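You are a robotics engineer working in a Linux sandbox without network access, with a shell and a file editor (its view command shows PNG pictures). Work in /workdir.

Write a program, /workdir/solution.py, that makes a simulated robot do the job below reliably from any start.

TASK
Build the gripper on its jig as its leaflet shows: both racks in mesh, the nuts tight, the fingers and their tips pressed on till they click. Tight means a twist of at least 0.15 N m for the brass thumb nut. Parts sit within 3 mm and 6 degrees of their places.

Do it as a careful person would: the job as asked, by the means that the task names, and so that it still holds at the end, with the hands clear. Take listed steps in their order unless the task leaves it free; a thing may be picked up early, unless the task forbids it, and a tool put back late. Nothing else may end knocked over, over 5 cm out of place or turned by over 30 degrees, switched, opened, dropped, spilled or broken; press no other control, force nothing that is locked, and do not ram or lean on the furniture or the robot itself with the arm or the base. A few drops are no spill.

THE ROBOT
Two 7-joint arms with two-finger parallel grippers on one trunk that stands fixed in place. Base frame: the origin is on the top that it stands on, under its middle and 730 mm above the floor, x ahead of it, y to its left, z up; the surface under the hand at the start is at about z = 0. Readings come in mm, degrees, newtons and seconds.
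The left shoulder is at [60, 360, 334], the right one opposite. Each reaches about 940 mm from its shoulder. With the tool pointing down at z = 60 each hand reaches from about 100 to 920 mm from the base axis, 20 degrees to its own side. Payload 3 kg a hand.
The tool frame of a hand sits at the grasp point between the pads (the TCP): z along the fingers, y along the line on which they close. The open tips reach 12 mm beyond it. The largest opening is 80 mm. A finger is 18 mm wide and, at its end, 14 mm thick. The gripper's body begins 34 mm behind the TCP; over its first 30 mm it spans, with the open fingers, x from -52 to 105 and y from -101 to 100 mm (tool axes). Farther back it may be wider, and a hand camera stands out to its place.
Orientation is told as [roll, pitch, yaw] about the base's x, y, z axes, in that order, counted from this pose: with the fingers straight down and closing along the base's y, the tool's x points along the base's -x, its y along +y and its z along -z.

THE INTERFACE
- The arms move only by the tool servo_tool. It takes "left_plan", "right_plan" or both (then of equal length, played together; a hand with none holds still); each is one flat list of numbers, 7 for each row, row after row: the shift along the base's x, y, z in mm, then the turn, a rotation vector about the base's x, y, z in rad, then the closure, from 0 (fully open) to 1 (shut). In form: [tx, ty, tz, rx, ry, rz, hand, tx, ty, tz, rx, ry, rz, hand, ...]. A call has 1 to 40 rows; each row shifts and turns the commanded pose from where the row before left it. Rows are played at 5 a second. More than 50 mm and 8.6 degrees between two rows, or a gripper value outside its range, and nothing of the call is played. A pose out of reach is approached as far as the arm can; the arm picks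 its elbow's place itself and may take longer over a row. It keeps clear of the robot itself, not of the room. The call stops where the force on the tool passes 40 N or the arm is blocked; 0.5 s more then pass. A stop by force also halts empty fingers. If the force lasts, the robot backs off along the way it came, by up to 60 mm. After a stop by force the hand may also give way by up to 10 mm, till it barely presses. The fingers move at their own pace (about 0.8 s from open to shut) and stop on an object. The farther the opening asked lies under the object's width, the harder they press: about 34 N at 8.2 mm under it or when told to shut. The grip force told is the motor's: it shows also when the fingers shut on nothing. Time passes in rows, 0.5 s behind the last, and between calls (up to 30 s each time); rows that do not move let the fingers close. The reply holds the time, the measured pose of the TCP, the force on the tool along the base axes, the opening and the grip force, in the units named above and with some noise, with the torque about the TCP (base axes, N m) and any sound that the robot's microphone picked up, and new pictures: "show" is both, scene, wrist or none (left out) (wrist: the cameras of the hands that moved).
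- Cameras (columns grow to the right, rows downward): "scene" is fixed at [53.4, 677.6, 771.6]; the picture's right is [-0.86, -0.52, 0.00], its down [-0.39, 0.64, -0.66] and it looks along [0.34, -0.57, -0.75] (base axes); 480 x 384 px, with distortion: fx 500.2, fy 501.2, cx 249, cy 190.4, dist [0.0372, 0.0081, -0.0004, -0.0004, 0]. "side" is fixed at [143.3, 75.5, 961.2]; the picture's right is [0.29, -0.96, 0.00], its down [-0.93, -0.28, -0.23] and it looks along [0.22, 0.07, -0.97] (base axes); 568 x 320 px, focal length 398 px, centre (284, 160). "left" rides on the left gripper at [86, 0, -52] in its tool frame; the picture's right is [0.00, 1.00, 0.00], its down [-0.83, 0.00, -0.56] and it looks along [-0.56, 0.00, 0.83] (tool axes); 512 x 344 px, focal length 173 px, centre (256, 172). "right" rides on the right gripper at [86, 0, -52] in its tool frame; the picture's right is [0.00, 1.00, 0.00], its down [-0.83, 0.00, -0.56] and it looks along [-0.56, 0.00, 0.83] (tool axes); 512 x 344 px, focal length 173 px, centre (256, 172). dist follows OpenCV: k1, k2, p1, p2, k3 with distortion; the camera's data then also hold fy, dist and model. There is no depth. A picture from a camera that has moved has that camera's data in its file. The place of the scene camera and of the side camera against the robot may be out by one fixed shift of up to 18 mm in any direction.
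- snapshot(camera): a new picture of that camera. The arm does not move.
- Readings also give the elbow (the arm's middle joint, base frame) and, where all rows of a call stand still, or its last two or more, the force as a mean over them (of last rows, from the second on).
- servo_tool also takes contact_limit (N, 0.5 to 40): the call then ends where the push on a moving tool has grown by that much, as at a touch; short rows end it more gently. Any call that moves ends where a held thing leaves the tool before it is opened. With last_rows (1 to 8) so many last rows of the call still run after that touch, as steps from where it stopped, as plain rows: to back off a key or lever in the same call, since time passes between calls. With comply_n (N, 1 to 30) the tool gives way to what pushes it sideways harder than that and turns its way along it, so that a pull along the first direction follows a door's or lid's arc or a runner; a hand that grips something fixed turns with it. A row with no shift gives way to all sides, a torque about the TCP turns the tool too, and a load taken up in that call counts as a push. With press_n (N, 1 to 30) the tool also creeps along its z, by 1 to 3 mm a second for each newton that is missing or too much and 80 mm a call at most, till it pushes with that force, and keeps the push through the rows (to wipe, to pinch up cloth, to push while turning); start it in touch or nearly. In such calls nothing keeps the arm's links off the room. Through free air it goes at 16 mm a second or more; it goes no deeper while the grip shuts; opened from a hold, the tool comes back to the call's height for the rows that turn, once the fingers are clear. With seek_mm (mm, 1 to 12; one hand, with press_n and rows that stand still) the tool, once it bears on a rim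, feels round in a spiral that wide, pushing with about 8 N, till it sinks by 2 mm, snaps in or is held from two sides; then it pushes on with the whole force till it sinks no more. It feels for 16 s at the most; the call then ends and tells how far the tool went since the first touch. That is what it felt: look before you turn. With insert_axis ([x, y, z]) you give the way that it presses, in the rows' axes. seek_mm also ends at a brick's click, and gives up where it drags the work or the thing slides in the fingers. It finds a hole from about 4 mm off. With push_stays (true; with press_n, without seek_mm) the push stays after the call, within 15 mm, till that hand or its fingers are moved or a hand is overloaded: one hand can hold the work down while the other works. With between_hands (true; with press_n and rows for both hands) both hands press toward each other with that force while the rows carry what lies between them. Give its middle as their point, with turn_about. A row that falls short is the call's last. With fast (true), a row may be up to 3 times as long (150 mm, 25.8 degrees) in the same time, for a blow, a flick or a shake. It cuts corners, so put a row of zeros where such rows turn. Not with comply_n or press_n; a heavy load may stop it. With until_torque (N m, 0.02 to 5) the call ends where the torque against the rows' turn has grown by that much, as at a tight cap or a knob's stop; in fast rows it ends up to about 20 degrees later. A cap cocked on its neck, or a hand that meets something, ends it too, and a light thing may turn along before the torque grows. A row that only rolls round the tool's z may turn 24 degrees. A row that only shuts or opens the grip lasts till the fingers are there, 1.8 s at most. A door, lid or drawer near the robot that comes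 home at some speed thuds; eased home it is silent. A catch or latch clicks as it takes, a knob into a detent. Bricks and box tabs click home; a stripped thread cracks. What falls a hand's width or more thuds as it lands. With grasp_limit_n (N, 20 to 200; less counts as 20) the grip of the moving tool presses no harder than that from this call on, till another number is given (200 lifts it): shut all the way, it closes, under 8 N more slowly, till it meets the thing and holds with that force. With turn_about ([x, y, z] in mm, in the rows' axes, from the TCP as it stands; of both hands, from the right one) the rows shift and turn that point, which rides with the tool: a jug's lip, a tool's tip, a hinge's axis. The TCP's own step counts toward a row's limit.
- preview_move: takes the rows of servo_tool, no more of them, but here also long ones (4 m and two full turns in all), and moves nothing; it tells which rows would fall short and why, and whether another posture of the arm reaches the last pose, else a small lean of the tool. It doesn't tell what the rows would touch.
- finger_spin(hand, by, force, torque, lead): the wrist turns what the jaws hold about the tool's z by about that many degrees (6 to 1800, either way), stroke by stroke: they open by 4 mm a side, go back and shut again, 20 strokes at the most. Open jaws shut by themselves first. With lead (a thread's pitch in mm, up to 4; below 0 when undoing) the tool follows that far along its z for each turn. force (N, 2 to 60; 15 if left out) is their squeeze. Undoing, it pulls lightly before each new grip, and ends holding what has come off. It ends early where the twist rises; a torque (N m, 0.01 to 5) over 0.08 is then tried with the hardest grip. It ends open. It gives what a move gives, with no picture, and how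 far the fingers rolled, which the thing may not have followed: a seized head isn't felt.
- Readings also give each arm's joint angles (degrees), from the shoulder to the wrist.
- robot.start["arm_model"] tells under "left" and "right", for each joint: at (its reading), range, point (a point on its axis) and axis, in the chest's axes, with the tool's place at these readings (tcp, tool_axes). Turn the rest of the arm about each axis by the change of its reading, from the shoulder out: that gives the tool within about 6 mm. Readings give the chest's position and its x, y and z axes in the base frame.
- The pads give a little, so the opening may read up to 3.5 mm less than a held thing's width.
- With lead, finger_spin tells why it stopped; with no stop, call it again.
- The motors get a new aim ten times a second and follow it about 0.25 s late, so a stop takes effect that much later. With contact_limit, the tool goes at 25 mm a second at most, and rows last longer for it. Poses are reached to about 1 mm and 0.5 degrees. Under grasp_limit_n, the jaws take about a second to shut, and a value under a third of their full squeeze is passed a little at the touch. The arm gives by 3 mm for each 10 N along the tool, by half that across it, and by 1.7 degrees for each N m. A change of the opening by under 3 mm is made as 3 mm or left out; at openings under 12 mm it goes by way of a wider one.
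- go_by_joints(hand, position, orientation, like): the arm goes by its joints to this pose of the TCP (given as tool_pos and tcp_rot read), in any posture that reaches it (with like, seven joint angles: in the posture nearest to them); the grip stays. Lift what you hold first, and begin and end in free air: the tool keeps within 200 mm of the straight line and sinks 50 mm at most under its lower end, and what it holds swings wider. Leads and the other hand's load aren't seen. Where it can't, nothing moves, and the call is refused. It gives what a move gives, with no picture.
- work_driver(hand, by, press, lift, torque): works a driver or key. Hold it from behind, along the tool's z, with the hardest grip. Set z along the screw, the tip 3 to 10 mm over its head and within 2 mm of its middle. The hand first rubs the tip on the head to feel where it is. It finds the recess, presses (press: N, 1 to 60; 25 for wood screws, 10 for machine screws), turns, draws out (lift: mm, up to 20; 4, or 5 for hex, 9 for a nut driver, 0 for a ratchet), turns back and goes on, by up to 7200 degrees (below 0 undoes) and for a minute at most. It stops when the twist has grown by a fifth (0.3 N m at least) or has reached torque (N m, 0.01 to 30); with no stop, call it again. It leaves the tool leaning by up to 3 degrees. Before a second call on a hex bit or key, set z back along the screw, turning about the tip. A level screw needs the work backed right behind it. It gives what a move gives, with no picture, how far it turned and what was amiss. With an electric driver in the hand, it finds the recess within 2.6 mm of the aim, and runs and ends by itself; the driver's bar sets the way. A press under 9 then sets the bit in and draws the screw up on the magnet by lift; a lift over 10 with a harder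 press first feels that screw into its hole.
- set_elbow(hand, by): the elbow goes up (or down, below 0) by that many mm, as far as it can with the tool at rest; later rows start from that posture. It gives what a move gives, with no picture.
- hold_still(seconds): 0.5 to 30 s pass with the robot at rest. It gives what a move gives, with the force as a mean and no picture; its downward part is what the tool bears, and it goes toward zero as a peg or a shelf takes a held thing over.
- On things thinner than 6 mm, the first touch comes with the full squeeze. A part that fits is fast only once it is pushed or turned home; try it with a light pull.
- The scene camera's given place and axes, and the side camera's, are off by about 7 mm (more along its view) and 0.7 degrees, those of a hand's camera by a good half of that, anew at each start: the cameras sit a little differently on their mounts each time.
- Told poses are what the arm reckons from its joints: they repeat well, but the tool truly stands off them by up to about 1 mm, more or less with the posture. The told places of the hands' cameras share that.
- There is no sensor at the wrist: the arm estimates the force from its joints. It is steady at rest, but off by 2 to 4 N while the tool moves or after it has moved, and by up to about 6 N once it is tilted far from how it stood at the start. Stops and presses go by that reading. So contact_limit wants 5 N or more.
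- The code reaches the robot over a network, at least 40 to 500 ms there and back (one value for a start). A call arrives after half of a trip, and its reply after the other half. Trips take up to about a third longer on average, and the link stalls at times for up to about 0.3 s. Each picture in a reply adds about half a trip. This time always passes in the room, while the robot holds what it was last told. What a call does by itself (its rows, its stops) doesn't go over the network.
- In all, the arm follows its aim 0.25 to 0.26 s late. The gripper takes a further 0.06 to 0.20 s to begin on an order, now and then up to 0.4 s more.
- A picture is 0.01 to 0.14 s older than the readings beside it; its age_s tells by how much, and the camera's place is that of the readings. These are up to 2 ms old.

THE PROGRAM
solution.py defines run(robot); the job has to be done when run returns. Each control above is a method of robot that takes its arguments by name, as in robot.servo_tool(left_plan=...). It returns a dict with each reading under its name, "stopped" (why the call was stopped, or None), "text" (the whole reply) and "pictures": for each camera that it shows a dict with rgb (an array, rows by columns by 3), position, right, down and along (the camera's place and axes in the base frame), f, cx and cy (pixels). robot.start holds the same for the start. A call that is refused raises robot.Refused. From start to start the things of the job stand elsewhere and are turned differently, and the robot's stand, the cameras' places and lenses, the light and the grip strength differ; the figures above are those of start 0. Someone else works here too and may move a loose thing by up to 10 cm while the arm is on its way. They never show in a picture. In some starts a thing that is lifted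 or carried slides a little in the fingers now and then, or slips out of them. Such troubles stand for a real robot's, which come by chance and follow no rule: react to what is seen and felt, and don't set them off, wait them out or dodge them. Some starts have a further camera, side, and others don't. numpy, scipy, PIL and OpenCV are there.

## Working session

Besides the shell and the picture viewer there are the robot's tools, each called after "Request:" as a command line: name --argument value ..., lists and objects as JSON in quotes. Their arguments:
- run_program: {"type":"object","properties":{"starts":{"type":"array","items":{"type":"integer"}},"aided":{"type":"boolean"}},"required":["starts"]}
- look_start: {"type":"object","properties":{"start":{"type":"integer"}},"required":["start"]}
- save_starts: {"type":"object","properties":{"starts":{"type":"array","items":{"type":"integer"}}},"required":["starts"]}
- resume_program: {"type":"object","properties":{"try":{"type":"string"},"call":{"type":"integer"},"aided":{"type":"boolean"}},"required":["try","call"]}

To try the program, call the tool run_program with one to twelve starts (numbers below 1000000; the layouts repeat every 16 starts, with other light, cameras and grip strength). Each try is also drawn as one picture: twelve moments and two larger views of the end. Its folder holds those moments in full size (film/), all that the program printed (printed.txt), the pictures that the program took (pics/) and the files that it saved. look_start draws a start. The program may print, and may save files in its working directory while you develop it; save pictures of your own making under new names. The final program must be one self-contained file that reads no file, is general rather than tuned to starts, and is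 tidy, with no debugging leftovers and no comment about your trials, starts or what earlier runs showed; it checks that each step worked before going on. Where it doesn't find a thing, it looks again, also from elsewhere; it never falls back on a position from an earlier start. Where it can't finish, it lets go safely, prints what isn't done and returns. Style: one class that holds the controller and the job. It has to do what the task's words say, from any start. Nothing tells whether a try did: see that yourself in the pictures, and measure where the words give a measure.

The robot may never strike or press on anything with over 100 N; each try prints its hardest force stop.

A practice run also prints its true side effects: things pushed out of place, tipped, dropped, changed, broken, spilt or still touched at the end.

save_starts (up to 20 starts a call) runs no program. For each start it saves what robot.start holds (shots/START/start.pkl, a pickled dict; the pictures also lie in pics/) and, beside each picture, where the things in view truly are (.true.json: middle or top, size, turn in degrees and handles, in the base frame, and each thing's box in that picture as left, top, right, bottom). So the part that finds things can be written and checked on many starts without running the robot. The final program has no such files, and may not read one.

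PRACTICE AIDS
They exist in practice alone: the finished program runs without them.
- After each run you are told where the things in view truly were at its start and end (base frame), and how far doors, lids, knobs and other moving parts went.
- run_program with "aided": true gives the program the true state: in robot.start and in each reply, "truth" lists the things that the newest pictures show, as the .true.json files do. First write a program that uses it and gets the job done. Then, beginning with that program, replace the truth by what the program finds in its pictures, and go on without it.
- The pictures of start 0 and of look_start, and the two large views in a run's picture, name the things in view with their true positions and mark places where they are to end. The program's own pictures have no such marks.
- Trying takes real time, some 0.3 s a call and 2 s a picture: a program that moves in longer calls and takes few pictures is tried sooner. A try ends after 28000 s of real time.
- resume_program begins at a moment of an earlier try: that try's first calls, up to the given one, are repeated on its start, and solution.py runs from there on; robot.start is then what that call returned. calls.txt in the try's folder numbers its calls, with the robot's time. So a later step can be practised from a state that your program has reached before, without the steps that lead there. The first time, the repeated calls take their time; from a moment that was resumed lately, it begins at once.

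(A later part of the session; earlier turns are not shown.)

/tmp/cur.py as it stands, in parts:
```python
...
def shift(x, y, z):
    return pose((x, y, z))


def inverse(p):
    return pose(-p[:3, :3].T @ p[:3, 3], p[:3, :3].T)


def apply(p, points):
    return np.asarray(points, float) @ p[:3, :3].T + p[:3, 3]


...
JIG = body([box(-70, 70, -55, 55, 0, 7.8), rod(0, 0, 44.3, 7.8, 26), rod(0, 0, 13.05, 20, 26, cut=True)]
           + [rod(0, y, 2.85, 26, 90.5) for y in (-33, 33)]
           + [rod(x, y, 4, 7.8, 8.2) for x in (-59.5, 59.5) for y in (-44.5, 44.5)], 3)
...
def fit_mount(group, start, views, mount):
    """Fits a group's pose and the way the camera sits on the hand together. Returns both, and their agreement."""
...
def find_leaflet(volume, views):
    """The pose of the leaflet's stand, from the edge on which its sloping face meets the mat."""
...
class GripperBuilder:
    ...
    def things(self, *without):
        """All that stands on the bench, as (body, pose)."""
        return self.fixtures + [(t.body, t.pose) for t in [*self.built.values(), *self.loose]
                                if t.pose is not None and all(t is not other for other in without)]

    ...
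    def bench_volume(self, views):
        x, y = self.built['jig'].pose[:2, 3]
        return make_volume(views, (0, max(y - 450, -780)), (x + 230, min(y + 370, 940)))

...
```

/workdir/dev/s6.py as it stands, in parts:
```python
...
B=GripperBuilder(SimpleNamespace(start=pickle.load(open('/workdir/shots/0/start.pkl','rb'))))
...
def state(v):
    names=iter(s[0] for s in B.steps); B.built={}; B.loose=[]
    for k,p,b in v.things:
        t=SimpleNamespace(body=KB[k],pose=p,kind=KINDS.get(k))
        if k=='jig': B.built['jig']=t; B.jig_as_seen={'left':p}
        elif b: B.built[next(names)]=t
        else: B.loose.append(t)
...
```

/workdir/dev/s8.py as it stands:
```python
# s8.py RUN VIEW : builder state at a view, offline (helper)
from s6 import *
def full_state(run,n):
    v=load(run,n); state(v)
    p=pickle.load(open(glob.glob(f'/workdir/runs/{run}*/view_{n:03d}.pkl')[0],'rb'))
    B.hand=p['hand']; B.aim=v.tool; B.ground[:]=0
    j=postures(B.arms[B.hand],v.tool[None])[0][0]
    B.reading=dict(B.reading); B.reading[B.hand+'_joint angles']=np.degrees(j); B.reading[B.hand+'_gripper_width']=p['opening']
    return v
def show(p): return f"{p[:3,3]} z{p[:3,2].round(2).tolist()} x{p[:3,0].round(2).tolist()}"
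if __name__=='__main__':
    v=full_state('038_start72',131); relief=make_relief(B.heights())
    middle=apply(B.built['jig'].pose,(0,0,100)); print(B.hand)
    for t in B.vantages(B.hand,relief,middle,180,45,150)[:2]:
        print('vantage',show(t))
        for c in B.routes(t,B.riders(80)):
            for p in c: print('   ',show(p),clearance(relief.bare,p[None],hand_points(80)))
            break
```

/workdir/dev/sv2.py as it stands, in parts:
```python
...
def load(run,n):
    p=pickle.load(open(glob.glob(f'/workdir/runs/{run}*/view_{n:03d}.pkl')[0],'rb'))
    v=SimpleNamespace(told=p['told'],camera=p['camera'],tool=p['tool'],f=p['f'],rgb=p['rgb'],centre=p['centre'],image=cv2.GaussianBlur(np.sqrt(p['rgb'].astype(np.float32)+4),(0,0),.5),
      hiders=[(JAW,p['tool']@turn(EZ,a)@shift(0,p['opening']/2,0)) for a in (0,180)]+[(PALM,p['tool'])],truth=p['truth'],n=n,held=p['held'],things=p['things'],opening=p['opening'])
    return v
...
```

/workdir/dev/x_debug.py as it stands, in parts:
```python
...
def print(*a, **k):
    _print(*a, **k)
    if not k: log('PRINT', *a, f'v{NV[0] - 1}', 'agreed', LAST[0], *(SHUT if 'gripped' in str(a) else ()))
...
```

```bash
cd /workdir/dev; cat > k3.py <<'E'
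from s8 import *
run='042_start90'
vs=[load(run,n) for n in range(8,14)]; jig=vs[0].things[0][1]
t0=time.time()
for z in (0,-9,9):
  print(z); 
  for x in (-8,-4,0,4,8,12):
    print(x,[round(float(fit_mount(JIG.alone,jig,vs,shift(x,y,z))[2]),2) for y in (-8,-4,0,4,8)])
print(time.time()-t0)
E
python k3.py; cat d_arm.py
```

```text
0
-8 [0.26, 0.33, 0.36, 0.31, 0.22]
-4 [0.29, 0.38, 0.5, 0.35, 0.31]
0 [0.52, 0.54, 0.55, 0.51, 0.39]
4 [0.58, 0.55, 0.55, 0.52, 0.51]
8 [0.77, 0.77, 0.76, 0.67, 0.5]
12 [0.59, 0.77, 0.77, 0.77, 0.68]
-9
-8 [0.22, 0.2, 0.32, 0.33, 0.32]
-4 [0.26, 0.33, 0.33, 0.47, 0.39]
0 [0.34, 0.47, 0.54, 0.55, 0.55]
4 [0.42, 0.57, 0.59, 0.55, 0.52]
8 [0.52, 0.75, 0.77, 0.59, 0.52]
12 [0.44, 0.68, 0.77, 0.77, 0.77]
9
-8 [0.26, 0.32, 0.35, 0.25, 0.2]
-4 [0.36, 0.4, 0.35, 0.33, 0.23]
0 [0.56, 0.51, 0.5, 0.39, 0.35]
4 [0.6, 0.66, 0.61, 0.5, 0.42]
8 [0.77, 0.77, 0.77, 0.53, 0.44]
12 [0.77, 0.77, 0.77, 0.49, 0.23]
21.368704795837402


# ---------------------------------------------------------------- the arm

def make_arm(model, chest):
    axes = np.array(model['axis'], float)
    limits = np.radians(model['range'])
    return SimpleNamespace(at=np.radians(model['at']), low=limits[:, 0], high=limits[:, 1], axes=unit(axes),
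                           points=np.array(model['point']) + chest,
                           tool=pose(np.array(model['tcp']) + chest, np.array(model['tool_axes']).T))


def forward(arm, joints):
    """For rows of joint angles: a point on each joint's axis, the axes, and the tool's pose."""
    chain = np.tile(np.eye(4), (len(joints), 1, 1))
    points, axes = np.zeros((2, len(joints), 7, 3))
    for i, (point, axis) in enumerate(zip(arm.points, arm.axes)):
        points[:, i], axes[:, i] = chain[:, :3, :3] @ point + chain[:, :3, 3], chain[:, :3, :3] @ axis
        angle = (joints[:, i] - arm.at[i])[:, None, None]
        cross = np.cross(np.eye(3), axis)
        link = np.tile(np.eye(4), (len(joints), 1, 1))
        link[:, :3, :3] += np.sin(angle) * cross + (1 - np.cos(angle)) * (cross @ cross)
        link[:, :3, 3] = point - link[:, :3, :3] @ point
        chain = chain @ link
    return points, axes, chain @ arm.tool


def solve(arm, goals, joints, rounds=25):
    """Joint angles near the given ones that reach the goals, and whether they do."""
    joints, margin = np.array(joints, float), np.radians(4)
    for _ in range(rounds + 1):
        points, axes, tools = forward(arm, joints)
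        twist = Rotation.from_matrix(goals[:, :3, :3] @ tools[:, :3, :3].transpose(0, 2, 1)).as_rotvec()
        error = np.c_[(goals[:, :3, 3] - tools[:, :3, 3]) / 300, twist]
        size = np.linalg.norm(error, axis=1, keepdims=True)
        if size.max() < 1e-3:
            break
        jacobian = np.concatenate([np.cross(axes, tools[:, None, :3, 3] - points) / 300, axes], axis=2)
        solver = jacobian @ np.linalg.inv(jacobian.transpose(0, 2, 1) @ jacobian + 2e-3 * np.eye(6))
        relax = -0.15 * joints * [0, 0, 1, 0, 0.3, 0, 0] * np.minimum(size * 10, 1)
        error = error * np.minimum(1, 0.5 / (size + 1e-9)) - np.einsum('nij,ni->nj', jacobian, relax)
        joints = np.clip(joints + relax + np.einsum('nij,nj->ni', solver, error), arm.low + margin, arm.high - margin)
    return joints, size[:, 0] < 0.01


def postures(arm, goals):
    """The plain elbow-up posture for each goal, and whether it reaches it."""
    wrist = goals[:, :3, 3] - 200 * goals[:, :3, 2] - arm.points[0]
    joints = np.tile(np.radians([0, 15, 0, 120, 0, 45, 0]), (len(goals), 1))
    bearing, (x, y, z) = np.arctan2(wrist[:, 1], wrist[:, 0]), goals[:, :3, 2].T
    ahead, aside = x * np.cos(bearing) + y * np.sin(bearing), y * np.cos(bearing) - x * np.sin(bearing)
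    joints[:, [0, 4]] = np.c_[bearing, np.arctan2(aside, np.maximum(-0.7 * (ahead + z), 0.15))] * np.sign(arm.axes[0, 2])
    _, axes, tools = forward(arm, joints)
    twist = Rotation.from_matrix(goals[:, :3, :3] @ tools[:, :3, :3].transpose(0, 2, 1)).as_quat()
    middle = (arm.low[6] + arm.high[6]) / 2
    spin = 2 * np.arctan2(np.sum(twist[:, :3] * axes[:, 6], axis=1), twist[:, 3])
    joints[:, 6] = np.clip((spin - middle + np.pi) % (2 * np.pi) - np.pi + middle, arm.low[6], arm.high[6])
    return solve(arm, goals, joints, 40)


def line(a, b, step=40.0, degrees=8.0):
    """Evenly spaced poses from a (left out) to b."""
    change = difference(a, b)
    count = int(max(np.linalg.norm(change[:3]) / step, np.degrees(np.linalg.norm(change[3:])) / degrees) - 1e-6) + 1
    return [nudged(a, change * (i + 1) / count) for i in range(count)]


def raised(p, height):
    return shift(0, 0, height) @ p


def plan_rows(start, path, closure):
    return [float(x) for a, b in zip([start] + path, path) for x in (*difference(a, b), closure)]


def box_surface(low, high, spacing):
    """Points all over the faces of a box."""
    axes = [np.linspace(a, b, int((b - a) / spacing + 0.999) + 1) for a, b in zip(low, high)]
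    points = np.stack(np.meshgrid(*axes), axis=-1).reshape(-1, 3)
    return points[(np.isclose(points, low) | np.isclose(points, high)).any(1)]


@lru_cache(maxsize=None)
def hand_points(*openings):
    """Points on the two fingers at each of the openings and on the rest of the hand, in tool axes."""
    finger = np.concatenate([box_surface(*corners, 5) + [0, opening / 2, 0] for corners in FINGER_BOXES for opening in openings])
    return np.concatenate([finger, finger * [1, -1, 1]] + [box_surface(*corners, 5 if i == 0 else 8) for i, corners in enumerate(HAND_BOXES)])


# ---------------------------------------------------------------- the bench as a map of heights

def draw(heights, b, p, margin=0.0):
    """Raises the map to the top of the body, grown by the margin."""
    for planes, corners in b.pieces:
        corners = apply(p, corners)[:, :2]
        (i0, j0), (i1, j1) = (np.clip((end - MAP_CORNER) // CELL + more, 0, heights.shape).astype(int)
                              for end, more in ((corners.min(0) - 2 * margin, 0), (corners.max(0) + 2 * margin, 1)))
        normals = planes[:, :3] @ p[:3, :3].T
        normals[np.abs(normals[:, 2]) < 1e-6, 2] = 1e-6
        spots = MAP_CORNER + CELL * (np.moveaxis(np.mgrid[i0:i1, j0:j1], 0, -1) + 0.5)
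        level = (margin - planes[:, 3] + normals @ p[:3, 3] - spots @ normals[:, :2].T) / normals[:, 2]
        top, bottom = level[..., normals[:, 2] > 0].min(-1), level[..., normals[:, 2] < 0].max(-1)
        heights[i0:i1, j0:j1] = np.maximum(heights[i0:i1, j0:j1], np.where(top >= bottom, top, 0))


def rolled(heights):
    """How high the middle of a ball as thick as the wrist has to keep over the map."""
    across = np.hypot(*np.mgrid[-7:8, -7:8]) * 5 * CELL
    ball = np.sqrt(np.maximum(WRIST_RADIUS ** 2 - across ** 2, 0))
    coarse = grey_dilation(widened(heights, 8)[2::5, 2::5], footprint=across < WRIST_RADIUS, structure=ball)
    return np.kron(coarse, np.ones((5, 5), np.float32))


@lru_cache(maxsize=None)
def trunk_maps():
    heights = np.zeros(MAP_SIZE, np.float32)
    draw(heights, TRUNK, np.eye(4), 3)
    return heights, rolled(heights)


def make_relief(heights):
    """The map with the robot's trunk, as it is and widened, and for the wrist without the trunk, which the arm avoids."""
    bare = np.maximum(heights, trunk_maps()[0])
    return SimpleNamespace(bare=bare, tight=widened(bare, 4), wide=widened(bare, 10), wrist=rolled(heights))


def headroom(heights, points):
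    cells = np.clip((points[..., :2] - MAP_CORNER) * (1 / CELL), 0, np.array(heights.shape) - 1).astype(np.int32)
    return points[..., 2] - heights[cells[..., 0], cells[..., 1]]


def clearance(heights, tools, points):
    """For each tool pose, how high the points that ride with it keep over the map."""
    return np.concatenate([headroom(heights, points @ some[:, :3, :3].transpose(0, 2, 1) + some[:, None, :3, 3]).min(1)
                           for some in np.array_split(tools, len(tools) // 200 + 1)])


def wrist_clearance(heights, arm, joints):
    """For each posture, how high wrist and forearm keep over the map. A nearly straight wrist may swing far round the tool."""
    points, axes, tools = forward(arm, joints)
    axes *= np.sign(arm.axes[0, 2])
    tip, along, middle, aside = tools[:, :3, 3], tools[:, :3, 2], points[:, 5], 75 * axes[:, 5]
    balls = [tip - depth * along for depth in (150, 215)] + [middle, middle + aside]
    balls += [middle - back * axes[:, 4] + share * aside for back, share in ((70, 0.9), (140, 0.6), (210, 0.2), (290, 0))]
    swing = along * np.radians(110) * ramp(np.degrees(np.abs(joints[:, 5:6])), 45, 10)
    balls += [tip + Rotation.from_rotvec(share * swing).apply(middle - tip) for share in (-1, -0.5, 0.5, 1)]
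    return headroom(heights, np.stack(balls, axis=1)).min(1)


def strain(joints):
    """How awkward each posture is: 0 when easy, 1 or more when the arm may not get there."""
    _, shoulder, swing, elbow, _, wrist, spin = np.degrees(joints).T
    return np.max([0 * elbow, (elbow - 150) / 19, (55 - elbow) / 30, (20 - wrist) / 42, (wrist - 120) / 50,
                   (np.abs(spin + 45) - 130) / 27, (np.abs(swing) - 30) / 50, (shoulder - 75) / 20], axis=0)


def upper_hull(values):
    """The lowest row of values, bent only downward, that lies nowhere under the given ones."""
    count = len(values)
    corners = np.r_[np.c_[np.arange(count), values], [[0, values.min() - 1], [count - 1, values.min() - 1]]]
    kept = np.union1d(ConvexHull(corners).vertices, [0, count - 1])
    kept = kept[kept < count]
    return np.interp(np.arange(count), kept, values[kept])


def lowest(poses, points):
    """For each pose, the height of the lowest of the points that ride with it."""
    return (poses[..., 2, :3] @ points[ConvexHull(points).vertices].T).min(-1) + poses[..., 2, 3]


def crowding(relief, tools, opening, floor):
    """For each tool pose: 0 with plenty of room round the hand, more with little, inf if it would touch anything."""
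    points, result = hand_points(opening), np.full(len(tools), np.inf)
    some = np.flatnonzero((tools[:, 2, 2] < -0.15) & (np.abs(tools[:, 2, 1]) < 0.3))
    some = some[lowest(tools[some], points) > floor + SKIM]
    for heights, sparse in ((relief.bare, points[::23]), (relief.bare, points[points[:, 2] > -45]), (relief.tight, points[points[:, 2] < -40])):
        some = some[clearance(heights, tools[some], sparse) > 0.3]
    result[some] = sum(0.7 * (clearance(heights, tools[some], points[::3]) < 0.3) for heights in (relief.tight, relief.wide))
    return result


def awkwardness(arm, relief, tools, lift):
    """For each tool pose: how hard the arm finds it, there and `lift` mm higher; inf if it can't get there."""
    if not len(tools):
        return np.zeros(0)
    joints, reached = postures(arm, tools)
    above, also = solve(arm, raised(tools, lift), joints, 8)
    worst, room = np.maximum(strain(joints), strain(above)), wrist_clearance(relief.wrist, arm, joints)
    costs = 1.5 * worst ** 2 + ramp(room, 25, 0) + 1.2 * (wrist_clearance(trunk_maps()[1], arm, joints) < 0)
    return np.where(reached & also & (worst < 1) & (room > 0), costs, np.inf)


def lean_of(tools):
    return np.degrees(np.arccos(np.clip(-tools[..., 2, 2], -1, 1)))
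```

```bash
cd /workdir/dev; R=../runs/042_start90; ls $R | head -20; grep -nE "^ *(98[4-9]|990)\b" $R/calls.txt | cut -c1-250; cat > k4.py <<'E'
from s8 import *
for n in range(305,312):
    v=load('042_start90',n); print(n,show(v.tool),v.opening, [(k,p[:3,3].round()) for k,p,b in v.things])
print([(t['name'],t['centre']) for n in (309,310,311) for t in load('042_start90',n).truth])
E
python k4.py; tail -30 $R/printed.txt | cut -c1-300
```

```text
calls.txt
film
film.png
log.txt
pics
printed.txt
solution.py
view_000.pkl
view_001.pkl
view_002.pkl
view_003.pkl
view_004.pkl
view_005.pkl
view_006.pkl
view_007.pkl
view_008.pkl
view_009.pkl
view_010.pkl
view_011.pkl
view_012.pkl
984:984 2062.2 s preview_move
985:985 2069.0 s servo_tool
986:986 2069.1 s snapshot
987:987 2069.4 s preview_move
988:988 2073.2 s servo_tool
989:989 2074.8 s servo_tool
990:990 2075.0 s preview_move
305 [528.1  23.4  63.9] z[-0.0, -0.01, -1.0] x[-1.0, -0.0, 0.0] 79.7 [('jig', array([395., 123.,  -1.])), ('housing', array([424., 297.,   0.])), ('guide', array([275., 184.,  -0.])), ('pinion', array([ 363., -174.,   23.])), ('rack', array([398., 417.,   0.])), ('rack', array([540.,  24.,  -0.])), ('cover', array([401., -48.,   0.])), ('finger', array([ 407., -217.,   11.])), ('finger', array([110., 159.,  14.])), ('tip', array([202.,  61.,   8.])), ('tip', array([270.,   7.,   8.]))]
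306 [483.8 -49.6  95.3] z[-0.34, 0.05, -0.94] x[0.92, -0.16, -0.34] 79.7 [('jig', array([395., 123.,  -1.])), ('housing', array([424., 297.,   0.])), ('guide', array([275., 184.,  -0.])), ('pinion', array([ 363., -174.,   23.])), ('rack', array([398., 417.,   0.])), ('rack', array([540.,  24.,  -0.])), ('cover', array([401., -48.,   0.])), ('finger', array([ 407., -217.,   11.])), ('finger', array([110., 159.,  14.])), ('tip', array([202.,  61.,   8.])), ('tip', array([270.,   7.,   8.]))]
307 [475.7  46.5  96.2] z[-0.22, -0.26, -0.94] x[0.6, 0.72, -0.34] 79.7 [('jig', array([395., 123.,  -1.])), ('housing', array([424., 297.,   0.])), ('guide', array([275., 184.,  -0.])), ('pinion', array([ 363., -174.,   23.])), ('rack', array([398., 417.,   0.])), ('rack', array([540.,  24.,  -0.])), ('cover', array([401., -48.,   0.])), ('finger', array([ 407., -217.,   11.])), ('finger', array([110., 159.,  14.])), ('tip', array([202.,  61.,   8.])), ('tip', array([270.,   7.,   8.]))]
308 [477.4  24.  101.7] z[-0.0, 0.0, -1.0] x[1.0, -0.0, -0.0] 79.7 [('jig', array([395., 123.,  -1.])), ('housing', array([424., 297.,   0.])), ('guide', array([275., 184.,  -0.])), ('pinion', array([ 363., -174.,   23.])), ('rack', array([398., 417.,   0.])), ('rack', array([540.,  24.,  -0.])), ('cover', array([401., -48.,   0.])), ('finger', array([ 407., -217.,   11.])), ('finger', array([110., 159.,  14.])), ('tip', array([202.,  61.,   8.])), ('tip', array([270.,   7.,   8.]))]
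309 [563.4 430.4  95.2] z[-0.0, -0.0, -1.0] x[-1.0, 0.01, 0.0] 79.7 [('jig', array([395., 123.,  -1.])), ('housing', array([424., 297.,   0.])), ('guide', array([275., 184.,  -0.])), ('pinion', array([ 363., -174.,   23.])), ('rack', array([398., 417.,   0.])), ('rack', array([608., 431.,  -0.])), ('cover', array([401., -48.,   0.])), ('finger', array([ 407., -217.,   11.])), ('finger', array([110., 159.,  14.])), ('tip', array([202.,  61.,   8.])), ('tip', array([270.,   7.,   8.]))]
310 [507.1 260.5  90.6] z[0.55, 0.32, -0.77] x[0.66, 0.39, 0.64] 79.7 [('jig', array([395., 123.,  -1.])), ('housing', array([424., 297.,   0.])), ('guide', array([275., 184.,  -0.])), ('pinion', array([ 363., -174.,   23.])), ('rack', array([398., 417.,   0.])), ('rack', array([608., 431.,  -0.])), ('cover', array([401., -48.,   0.])), ('finger', array([ 407., -217.,   11.])), ('finger', array([110., 159.,  14.])), ('tip', array([202.,  61.,   8.])), ('tip', array([270.,   7.,   8.]))]
311 [604.1  24.2 206.9] z[0.0, -0.0, -1.0] x[-1.0, -0.0, -0.0] 79.7 [('jig', array([395., 123.,  -1.])), ('housing', array([424., 297.,   0.])), ('guide', array([275., 184.,  -0.])), ('pinion', array([ 363., -174.,   23.])), ('rack', array([398., 417.,   0.])), ('rack', array([608., 431.,  -0.])), ('cover', array([401., -48.,   0.])), ('finger', array([ 407., -217.,   11.])), ('finger', array([110., 159.,  14.])), ('tip', array([202.,  61.,   8.])), ('tip', array([270.,   7.,   8.]))]
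[('gear motor', [176.0, 268.0, 32.0]), ('motor housing', [426.0, 300.0, 18.0]), ('rack guide', [274.0, 186.0, 7.0]), ('brass pinion', [362.0, -176.0, 12.0]), ('slotted cover', [400.0, -47.0, 3.0]), ('toothed rack', [400.0, 420.0, 16.0]), ('toothed rack', [276.0, 86.0, 16.0]), ('brass thumb nut', [311.0, 354.0, 8.0]), ('gripper finger', [112.0, 129.0, 6.0]), ('rubber fingertip', [215.0, 60.0, 8.0]), ('brass thumb nut', [162.0, 212.0, 8.0]), ('gripper finger', [426.0, -191.0, 6.0]), ('rubber fingertip', [272.0, 18.0, 8.0]), ('gripper leaflet', [642.0, 201.0, 133.0]), ('speed knob', [252.0, -430.0, 8.0]), ('battery pack', [342.0, -345.0, 10.0]), ('gear motor', [176.0, 268.0, 32.0]), ('motor housing', [426.0, 300.0, 18.0]), ('rack guide', [274.0, 186.0, 7.0]), ('brass pinion', [362.0, -176.0, 12.0]), ('slotted cover', [400.0, -47.0, 3.0]), ('toothed rack', [400.0, 420.0, 16.0]), ('toothed rack', [276.0, 86.0, 16.0]), ('brass thumb nut', [311.0, 354.0, 8.0]), ('gripper finger', [112.0, 129.0, 6.0]), ('rubber fingertip', [215.0, 60.0, 8.0]), ('brass thumb nut', [162.0, 212.0, 8.0]), ('gripper finger', [426.0, -191.0, 6.0]), ('rubber fingertip', [272.0, 18.0, 8.0]), ('gripper leaflet', [642.0, 201.0, 133.0]), ('speed knob', [252.0, -430.0, 8.0]), ('battery pack', [342.0, -345.0, 10.0]), ('gear motor', [176.0, 268.0, 32.0]), ('motor housing', [426.0, 300.0, 18.0]), ('rack guide', [274.0, 186.0, 7.0]), ('brass pinion', [362.0, -176.0, 12.0]), ('slotted cover', [400.0, -47.0, 3.0]), ('toothed rack', [400.0, 420.0, 16.0]), ('toothed rack', [276.0, 86.0, 16.0]), ('brass thumb nut', [311.0, 354.0, 8.0]), ('gripper finger', [112.0, 129.0, 6.0]), ('rubber fingertip', [215.0, 60.0, 8.0]), ('brass thumb nut', [162.0, 212.0, 8.0]), ('gripper finger', [426.0, -191.0, 6.0]), ('rubber fingertip',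 [272.0, 18.0, 8.0]), ('gripper leaflet', [635.0, 191.0, 133.0]), ('idler wheel', [487.0, -280.0, 6.0]), ('speed knob', [252.0, -430.0, 8.0])]
Trying again: no motor was found.
Trying again: no motor was found.
Trying again: the arm was stopped on its way.
Trying again: no motor was found.
Trying again: no motor was found.
Trying again: no motor was found.
Trying again: no motor was found.
Trying again: no motor was found.
Trying again: no motor was found.
Trying again: no motor was found.
Trying again: no motor was found.
Trying again: no motor was found.
Trying again: no motor was found.
Trying again: no motor was found.
Trying again: no motor was found.
Trying again: no motor was found.
Trying again: no motor was found.
Trying again: no motor was found.
Trying again: no motor was found.
Trying again: no motor was found.
Trying again: no motor was found.
Trying again: no motor was found.
Trying again: no motor was found.
Trying again: no motor was found.
Not done: the motor isn't fitted; the housing isn't fitted; the guide isn't fitted; the pinion isn't fitted; the first rack isn't fitted; the second rack isn't fitted; the cover isn't fitted; the first nut isn't fitted; the second nut isn't fitted; the first finger isn't fitted; the second finger is
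```

```bash
cd /workdir/dev; cat b_parts.py; cat a_geom.py
```

```text
# ---------------------------------------------------------------- the robot's and the bench's shapes (mm)

SIDES = {'left': 1, 'right': -1}
DOWN = pose(rotation=np.diag([-1.0, 1, -1]))
FINGER_BOXES = [((-9, 0, -6), (9, 14.5, 12)), ((-10.5, 4, -16), (10.5, 21, -6)), ((-10.5, 4, -36), (10.5, 27, -16))]
HAND_BOXES = [((-27, -103, -50), (27, 103, -32.5)), ((-53, -103, -128), (35, 103, -43)),
              ((69, -18, -85), (101, 18, -49)), ((35, -12, -128), (106, 12, -58))]
WRIST_RADIUS, SKIM = 62, 1.4
JAW = body([box(-10, 10, -0.5, 16, -7, 13),
            prism(rectangle(-11.5, 11.5, 10, 30), -24, -6, rectangle(-10.5, 10.5, 5, 18)),
            box(-11.5, 11.5, 4, 30, -40, -22)], 50)
PALM = body([box(-30, 30, -110, 110, -90, -32)], 200)
FOOT = np.array([(-90, -70), (60, -97), (110, -55), (132, 0), (110, 55), (60, 97), (-90, 70)])
TRUNK = body([rod(10, 0, 52, 0, 62), box(-110, 74, -29, 29, 85, 130), rod(5, 0, 24, 130, 700)]
             + [solid for y in (-360, 360) for solid in (rod(60, y, 72, 0, 400), prism(FOOT + [0, y], 0, 25))], 500)
LEAFLET = body([prism(rectangle(0, 193, -210, 210), 0, 262, rectangle(183, 193, -210, 210))], 12)
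NEIGHBOUR = body([box(-500, 500, -900, -440, 0, 110), box(150, 500, -900, -430, 0, 265)], 2000)
BLOCK_HEIGHT = 12
BLOCK = body([box(-49.5, 49.5, -12, 12, -BLOCK_HEIGHT, 0)], 12)
CELL, MAP_CORNER, MAP_SIZE = 2.0, np.array([-200.0, -800]), (560, 880)

JIG = body([box(-70, 70, -55, 55, 0, 7.8), rod(0, 0, 44.3, 7.8, 26), rod(0, 0, 13.05, 20, 26, cut=True)]
           + [rod(0, y, 2.85, 26, 90.5) for y in (-33, 33)]
           + [rod(x, y, 4, 7.8, 8.2) for x in (-59.5, 59.5) for y in (-44.5, 44.5)], 3)


# ---------------------------------------------------------------- the parts, each with its origin at its foot

PITCH = 2 * np.pi
BOTH = (-1, 1)
MOTOR = body([rod(0, 0, 12, 0, 24.8), rod(0, 0, 12.45, 24.8, 39.3), rod(0, 0, 3, 39.3, 62.5)])
HOUSING = body([box(-23.3, 23.3, -40.2, 40.2, 0, 35), rod(0, 0, 13.2, 0, 35, cut=True)]
               + [rod(0, 33 * s, 3.43, 0, 35, cut=True) for s in BOTH], 2.5)
GUIDE = body([box(-57.9, 57.9, -23.5, 23.5, 0, 4), box(-9, 9, -40.5, 40.5, 0, 4), rod(0, 0, 3.5, 0, 4, cut=True)]
             + [solid for s in BOTH for solid in (box(-57.9, 57.9, *sorted((19.7 * s, 23.5 * s)), 4, 13.4),
                                                  box(*sorted((15 * s, 57.9 * s)), -7.6, 7.6, 4, 13.4),
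                                                  rod(0, 33 * s, 7.75, 4, 14), rod(0, 33 * s, 3.46, 0, 14, cut=True))], 3)
PINION = body([edgeless(rod(0, 0, 10.5, 0, 9.3)), rod(0, 0, 7.05, 9, 23.6), rod(0, 0, 3.2, 9, 23.6, cut=True)], 1.6)
RACK = body([box(-28.3, 28.3, -5.5, 1.35, 0, 9.5), box(-26.4, -14.3, -5.45, 2.7, 9.5, 30.4),
             prism(rectangle(-26.4, -14.3, -5.45, 2.7), 30.4, 31.7, rectangle(-25.2, -15.5, -4.25, 1.5))]
            + [prism(np.array([(-2.2, 1.35), (-0.8, 5.5), (0.8, 5.5), (2.2, 1.35)]) + [i * PITCH, 0], 4, 5.7) for i in range(-3, 5)])
COVER = body([box(-57.9, 57.9, -23.45, 23.45, 0, 6), box(-9, 9, -40.8, 40.8, 0, 6), rod(0, 0, 7.7, 0, 6, cut=True)]
             + [solid for s in BOTH for solid in (box(*sorted((4.4 * s, 52.75 * s)), *sorted((10.5 * s, 19.5 * s)), 0, 6, True),
                                                  rod(0, 33 * s, 3.25, 0, 6, cut=True))], 3)
NUT = body([rod(0, 0, 7, 0, 3.3), rod(0, 0, 9.85, 3.3, 15.9), rod(0, 0, 3.25, 0, 15.9, cut=True)], 1.6)
FINGER = body([box(-9, 9, -24.8, 7.4, 0, 15.9), box(-8.55, -0.55, -24, -5.9, 15.9, 61.3), box(-6.3, 6.3, -4.3, 4.3, 0, 13, True),
               edgeless(prism(rectangle(-1, 8.5, -18, -12), 15.9, 39.5, rectangle(-1, -0.55, -18, -12)))])
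TIP = body([box(-6.7, 6.7, -12.1, 12.1, 0.2, 21.7), box(-4.35, 4.35, -9.35, 9.35, 0, 17, True)], 1.6)
from contextlib import suppress
from functools import lru_cache
from itertools import chain, product
from types import SimpleNamespace

import cv2
import numpy as np
from scipy.linalg import block_diag
from scipy.ndimage import grey_dilation
from scipy.spatial import ConvexHull
from scipy.spatial.transform import Rotation

EX, EY, EZ = np.eye(3)


# ---------------------------------------------------------------- poses (4 x 4, mm)

def pose(position=(0, 0, 0), rotation=np.eye(3)):
    result = np.eye(4)
    result[:3, :3], result[:3, 3] = rotation, position
    return result


def turn(axis, degrees):
    return pose(rotation=Rotation.from_rotvec(np.radians(degrees) * unit(axis)).as_matrix())


def shift(x, y, z):
    return pose((x, y, z))


def inverse(p):
    return pose(-p[:3, :3].T @ p[:3, 3], p[:3, :3].T)


def apply(p, points):
    return np.asarray(points, float) @ p[:3, :3].T + p[:3, 3]


def unit(v):
    v = np.asarray(v, float)
    return v / (np.linalg.norm(v, axis=-1, keepdims=True) + 1e-12)


def rotvec(matrix):
    return Rotation.from_matrix(matrix[:3, :3]).as_rotvec()


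def nudged(p, step):
    """The pose shifted by step[:3] and turned about its own origin by step[3:], in outer axes."""
    return pose(p[:3, 3] + step[:3], Rotation.from_rotvec(step[3:]).as_matrix() @ p[:3, :3])


def difference(a, b):
    """The step that nudges pose a onto pose b."""
    return np.r_[b[:3, 3] - a[:3, 3], rotvec(b[:3, :3] @ a[:3, :3].T)]


# ---------------------------------------------------------------- solids

def prism(outline, z0, z1, top=None, cut=False):
    low = np.c_[outline, np.full(len(outline), z0)].astype(float)
    high = np.c_[outline if top is None else top, np.full(len(outline), z1)].astype(float)
    edges = [(ring[i - 1], ring[i]) for ring in (low, high) for i in range(len(ring))]
    return SimpleNamespace(corners=np.r_[low, high], edges=edges + list(zip(low, high)), cut=cut, round=None)


def rectangle(x0, x1, y0, y1):
    return [(x0, y0), (x1, y0), (x1, y1), (x0, y1)]


def box(x0, x1, y0, y1, z0, z1, cut=False):
    return prism(rectangle(x0, x1, y0, y1), z0, z1, cut=cut)


def rod(x, y, radius, z0, z1, top=None, cut=False):
    top = radius if top is None else top
    angles = np.linspace(0, 2 * np.pi, 16 if radius < 15 else 40, endpoint=False)
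    circle = np.c_[np.cos(angles), np.sin(angles)]
    solid = prism([x, y] + radius * circle, z0, z1, [x, y] + top * circle, cut)
    solid.edges, solid.round = [], (x, y, radius, top, z0, z1)
    return solid


def edgeless(solid):
    """The solid as a stand-in for something ragged: it takes up room, but has no edges to look for."""
    solid.edges, solid.round = [], None
    return solid


def edge_samples(solids, spacing):
    points, tangents = [], []
    for solid in solids:
        for a, b in solid.edges:
            count = max(1, int(np.linalg.norm(b - a) / spacing + 0.3))
            points += [a + (b - a) * (i + 0.5) / count for i in range(count)]
            tangents += [unit(b - a)] * count
        if solid.round:
            x, y, r0, r1, z0, z1 = solid.round
            for radius, z in ((r0, z0), (r1, z1)):
                for a in np.linspace(0, 2 * np.pi, 4 * max(2, int(1.6 * radius / spacing + 0.4)), endpoint=False):
                    points.append([x + radius * np.cos(a), y + radius * np.sin(a), z])
                    tangents.append([-np.sin(a), np.cos(a), 0])
    return np.array(points), np.array(tangents)


def body(solids, spacing=2.0):
    """A rigid body made of convex solids, some of them cut out, with points along its creases."""
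    planes = [np.unique(np.round(ConvexHull(s.corners).equations, 5), axis=0) for s in solids]
    for plane, solid in zip(planes, solids):
        plane[:, 3] -= 0.02 if solid.cut else 0.005
    corners = np.concatenate([s.corners for s in solids if not s.cut])
    b = SimpleNamespace(planes=np.concatenate(planes), first=np.cumsum([0] + [len(p) for p in planes[:-1]]),
                        cut=np.array([s.cut for s in solids]), hull=corners[ConvexHull(corners).vertices],
                        rounds=[s.round for s in solids if s.round and not s.cut], spacing=spacing, solids=solids,
                        pieces=[(plane, s.corners) for plane, s in zip(planes, solids) if not s.cut])
    b.alone = [(b, np.eye(4))]
    b.middle = (corners.min(0) + corners.max(0)) / 2
    b.radius = np.linalg.norm(corners - b.middle, axis=1).max()
    points, tangents = edge_samples(solids, spacing)
    across = unit(np.cross(tangents, np.where(np.abs(tangents[:, 2:]) > 0.9, EX, EZ)))
    other = np.cross(tangents, across)
    filled = sum(depth_outside(b, points + 0.45 * (np.cos(a) * across + np.sin(a) * other)) < 0
                 for a in (np.arange(12) + 0.5) * np.pi / 6)
    b.crease = filled % 6 > 0
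    b.points, b.tangents = points[b.crease], tangents[b.crease]
    return b


def depth_outside(b, points):
    """Roughly the signed distance of points from a body, never more than the true one."""
    each = np.maximum.reduceat(points @ b.planes[:, :3].T + b.planes[:, 3], b.first, axis=1)
    distance = each[:, ~b.cut].min(1)
    return np.maximum(distance, -each[:, b.cut].min(1)) if b.cut.any() else distance


def first_hit(b, eye, rays):
    """How far along each ray (as a multiple of it) the body begins; inf where it is missed."""
    slope = rays @ b.planes[:, :3].T
    slope[np.abs(slope) < 1e-9] = 1e-9
    t = -(b.planes[:, :3] @ eye + b.planes[:, 3]) / slope
    enter = np.maximum.reduceat(np.where(slope < 0, t, 0), b.first, axis=1)
    leave = np.minimum.reduceat(np.where(slope > 0, t, np.inf), b.first, axis=1)
    hit = enter[:, ~b.cut]
    for k in np.flatnonzero(b.cut):
        hit = np.where((hit >= enter[:, k, None]) & (hit < leave[:, k, None]), leave[:, k, None], hit)
    return np.where(hit < leave[:, ~b.cut], hit, np.inf).min(1)


def outline_of_rounds(b, eye):
    points, tangents = [np.zeros((0, 3))], [np.zeros((0, 3))]
    for x, y, r0, r1, z0, z1 in b.rounds:
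        offset = eye[:2] - [x, y]
        count = int((z1 - z0) / b.spacing)
        reach = (r0 + (r1 - r0) * (eye[2] - z0) / (z1 - z0)) / (np.linalg.norm(offset) + 1e-9)
        if count and abs(reach) < 0.9:
            along = (np.arange(count)[:, None] + 0.5) / count
            for side in (-1, 1):
                a = np.arctan2(offset[1], offset[0]) + side * np.arccos(reach)
                low, high = (np.array([x + r * np.cos(a), y + r * np.sin(a), z]) for r, z in ((r0, z0), (r1, z1)))
                points.append(low + along * (high - low))
                tangents.append(np.tile(unit(high - low), (count, 1)))
    return np.concatenate(points), np.concatenate(tangents)
```

```bash
cd /workdir/dev; cat > k5.py <<'E'
# k5.py RUNS: leaflet fit offline against truth
from s8 import *
for d in sorted(sum((glob.glob(f'/workdir/runs/{r}*') for r in sys.argv[1:]),[])):
    run=os.path.basename(d)
    try: V=[load(run,n) for n in range(20)]
    except Exception: continue
    after=[v for v in V if v.things and not np.allclose(v.camera,v.told)]
    if not after: continue
    a=after[0]; mount=inverse(a.told)@a.camera
    vs=[v for v in V if not v.things]
    for v in vs: v.camera=v.told@mount
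    state(a)
    vol=B.bench_volume(vs); p=find_leaflet(vol,vs)
    T=[t for v in V for t in v.truth or [] if 'leaflet' in t['name']][0]
    print(run,len(vs),'est centre',apply(p,(94,0,133)),'true',T['centre'],'diff',apply(p,(94,0,133))-T['centre'],'yaw',np.degrees(np.arctan2(p[1,0],p[0,0])).round(1),T['yaw'],flush=True)
E
python k5.py 042 041
```

```text
041_start80 8 est centre [642.  176.8 135.2] true [646.0, 175.0, 133.0] diff [-4.   1.8  2.2] yaw -0.1 -90.0
041_start81 8 est centre [639.6 109.4 135.2] true [642.0, 118.0, 133.0] diff [-2.4 -8.6  2.2] yaw -1.8 -92.0
041_start83 8 est centre [646.1 124.9 134. ] true [646.0, 125.0, 133.0] diff [ 0.1 -0.1  1. ] yaw 0.2 -90.0
041_start84 8 est centre [592.1  74.  133.5] true [596.0, -595.0, 133.0] diff [ -3.9 669.    0.5] yaw 0.1 -90.0
042_start86 8 est centre [641.5 144.  133. ] true [643.0, 144.0, 133.0] diff [-1.5  0.  -0. ] yaw 0.2 -90.0
042_start88 8 est centre [637.9 137.6 133.3] true [638.0, 139.0, 133.0] diff [-0.1 -1.4  0.3] yaw -0.7 -91.0
042_start89 8 est centre [642.4 300.9 134. ] true [644.0, 300.0, 133.0] diff [-1.6  0.9  1. ] yaw -1.7 -92.0
042_start90 8 est centre [641.6 148.  133.5] true [646.0, -545.0, 133.0] diff [ -4.4 693.    0.5] yaw 0.1 -90.0
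042_start93 8 est centre [643.4 221.7 134.8] true [646.0, 225.0, 133.0] diff [-2.6 -3.3  1.8] yaw -0.1 -90.0
042_start94 8 est centre [644.3 123.3 134.1] true [646.0, 125.0, 133.0] diff [-1.7 -1.7  1.1] yaw 0.1 -90.0
```

```bash
cd /workdir/dev; cat > k6.py <<'E'
from s8 import *
last=None
for n in range(0,330):
    try: v=load('042_start90',n)
    except Exception: break
    T=[(t['centre'],t['yaw']) for t in v.truth or [] if 'leaflet' in t['name'] and t['centre'][1]>-300]
    if T and T!=last: print(n,T,show(v.tool)); last=T
E
python k6.py; grep -E "stopped|touch" ../runs/042_start90/log.txt | cut -c1-200 | head
```

```text
1 [([644.0, 147.0, 133.0], -91.0)] [486.9 319.  196.7] z[-0.42, -0.0, -0.91] x[-0.91, 0.0, 0.42]
233 [([638.0, 194.0, 133.0], -93.0)] [521.4 -78.1 101.2] z[0.0, 0.0, -1.0] x[1.0, 0.0, 0.0]
238 [([640.0, 201.0, 133.0], -93.0)] [285.3 157.5  84.6] z[0.41, 0.49, -0.77] x[0.49, 0.59, 0.64]
306 [([641.0, 200.0, 133.0], -92.0)] [483.8 -49.6  95.3] z[-0.34, 0.05, -0.94] x[0.92, -0.16, -0.34]
307 [([642.0, 201.0, 133.0], -92.0)] [475.7  46.5  96.2] z[-0.22, -0.26, -0.94] x[0.6, 0.72, -0.34]
311 [([635.0, 191.0, 133.0], -95.0)] [604.1  24.2 206.9] z[0.0, -0.0, -1.0] x[-1.0, -0.0, -0.0]
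312 [([638.0, 190.0, 133.0], -94.0)] [464.7 -56.7 163.5] z[0.0, -0.0, -1.0] x[0.87, -0.5, 0.0]
   #988 z 168.8 F [-3.3, 0.7, 0.1] w 79.7 | stopped in row 16: the force on the tool passed its limit at 115 N (the readings are from after the stop)
PRINT Trying again: the arm was stopped on its way. v310 agreed 0.2
```

```bash
cd /workdir/dev; cat > k6.py <<'E'
from s8 import *
for n in list(range(226,240))+[304,305,306,307,308,309,310,311]:
    v=load('042_start90',n)
    T=[(t['centre'],t['yaw']) for t in v.truth or [] if 'leaflet' in t['name'] and t['centre'][1]>-300]
    print(n,T,show(v.tool))
E
python k6.py; grep -n -B3 -A3 "v23[0-9]" ../runs/042_start90/log.txt | cut -c1-200 | head -40
```

```text
226 [([644.0, 147.0, 133.0], -91.0)] [266.   70.5  65.1] z[0.01, -0.01, -1.0] x[-0.94, -0.35, -0.0]
227 [([644.0, 147.0, 133.0], -91.0)] [252.8  70.8  96.1] z[-0.22, 0.26, -0.94] x[0.6, -0.72, -0.34]
228 [([644.0, 147.0, 133.0], -91.0)] [316.6  73.3  97. ] z[0.0, -0.34, -0.94] x[0.0, 0.94, -0.34]
229 [] [284.   -2.4 101.8] z[-0.01, -0.0, -1.0] x[0.17, 0.99, -0.0]
230 [([644.0, 147.0, 133.0], -91.0)] [578.8 -45.9  97.6] z[0.32, 0.12, -0.94] x[-0.88, -0.32, -0.34]
231 [] [ 527.9 -151.2   95.5] z[-0.33, 0.06, -0.94] x[0.93, -0.16, -0.34]
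232 [] [509.2 -83.6  96.5] z[-0.12, -0.32, -0.94] x[0.32, 0.88, -0.34]
233 [([638.0, 194.0, 133.0], -93.0)] [521.4 -78.1 101.2] z[0.0, 0.0, -1.0] x[1.0, 0.0, 0.0]
234 [] [ 585.6 -106.7  127.8] z[0.34, 0.0, -0.94] x[-0.94, -0.0, -0.34]
235 [] [ 560.  -178.1   96.4] z[-0.34, 0.06, -0.94] x[0.93, -0.17, -0.34]
236 [] [ 539.2 -109.9   97.2] z[-0.12, -0.32, -0.94] x[0.32, 0.88, -0.35]
237 [] [ 552.5 -104.8  102.7] z[0.0, -0.0, -1.0] x[1.0, -0.0, 0.0]
238 [([640.0, 201.0, 133.0], -93.0)] [285.3 157.5  84.6] z[0.41, 0.49, -0.77] x[0.49, 0.59, 0.64]
239 [] [329.2 547.3  84.1] z[-0.41, -0.49, -0.77] x[-0.49, -0.59, 0.64]
304 [] [285.3  -2.  101.3] z[0.0, -0.0, -1.0] x[0.18, 0.98, 0.0]
305 [([640.0, 201.0, 133.0], -93.0)] [528.1  23.4  63.9] z[-0.0, -0.01, -1.0] x[-1.0, -0.0, 0.0]
306 [([641.0, 200.0, 133.0], -92.0)] [483.8 -49.6  95.3] z[-0.34, 0.05, -0.94] x[0.92, -0.16, -0.34]
307 [([642.0, 201.0, 133.0], -92.0)] [475.7  46.5  96.2] z[-0.22, -0.26, -0.94] x[0.6, 0.72, -0.34]
308 [([642.0, 201.0, 133.0], -92.0)] [477.4  24.  101.7] z[-0.0, 0.0, -1.0] x[1.0, -0.0, -0.0]
309 [([642.0, 201.0, 133.0], -92.0)] [563.4 430.4  95.2] z[-0.0, -0.0, -1.0] x[-1.0, 0.01, 0.0]
310 [([642.0, 201.0, 133.0], -92.0)] [507.1 260.5  90.6] z[0.55, 0.32, -0.77] x[0.66, 0.39, 0.64]
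311 [([635.0, 191.0, 133.0], -95.0)] [604.1  24.2 206.9] z[0.0, -0.0, -1.0] x[-1.0, -0.0, -0.0]
175-  rest rack none v229
176-  rest tumbled rack [543.  11.  19.] [-0.3  0.6 -0.8] 0.28
177-  lose rack [585. -79.  16.] from jig [ 189. -202.]
178:  rest rack none v233
179-  rest tumbled rack [534. -56.  70.] [ 0.1 -0.5  0.9] 0.2
180-  lose rack [ 615. -105.   16.] from jig [ 220. -228.]
181:  rest rack none v237
182-  rest tumbled nut [301. 351.   7.] [0.  1.  0.1] 0.27
183-  lose nut [307. 353.  10.] from jig [-88. 230.]
184-  rest nut none v240
```

```bash
cd /workdir/dev; PLAIN=1 python sv2.py 042_start90 230:0 231:0 232:0 233:0 234:0 235:0 236:0 237:0 310:0; grep -n "" ../runs/042_start90/calls.txt | sed -n 735,765p
```

```text
735:735 1544.7 s preview_move
736:736 1548.7 s servo_tool
737:737 1548.8 s snapshot
738:738 1549.1 s preview_move
739:739 1553.1 s servo_tool
740:740 1553.2 s snapshot
741:741 1554.9 s preview_move
742:742 1562.8 s servo_tool
743:743 1562.9 s snapshot
744:744 1563.2 s preview_move
745:745 1570.6 s servo_tool
746:746 1570.7 s snapshot
747:747 1570.9 s preview_move
748:748 1575.0 s servo_tool
749:749 1575.1 s snapshot
750:750 1575.4 s preview_move
751:751 1579.4 s servo_tool
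752:752 1579.5 s snapshot
753:753 1583.2 s preview_move
754:754 1586.8 s servo_tool
755:755 1587.0 s snapshot
756:756 1587.2 s preview_move
757:757 1595.0 s servo_tool
758:758 1595.1 s snapshot
759:759 1595.7 s preview_move
760:760 1599.5 s servo_tool
761:761 1599.6 s snapshot
762:762 1601.0 s preview_move
763:763 1605.0 s servo_tool
764:764 1605.1 s snapshot
765:765 1605.4 s preview_move
```

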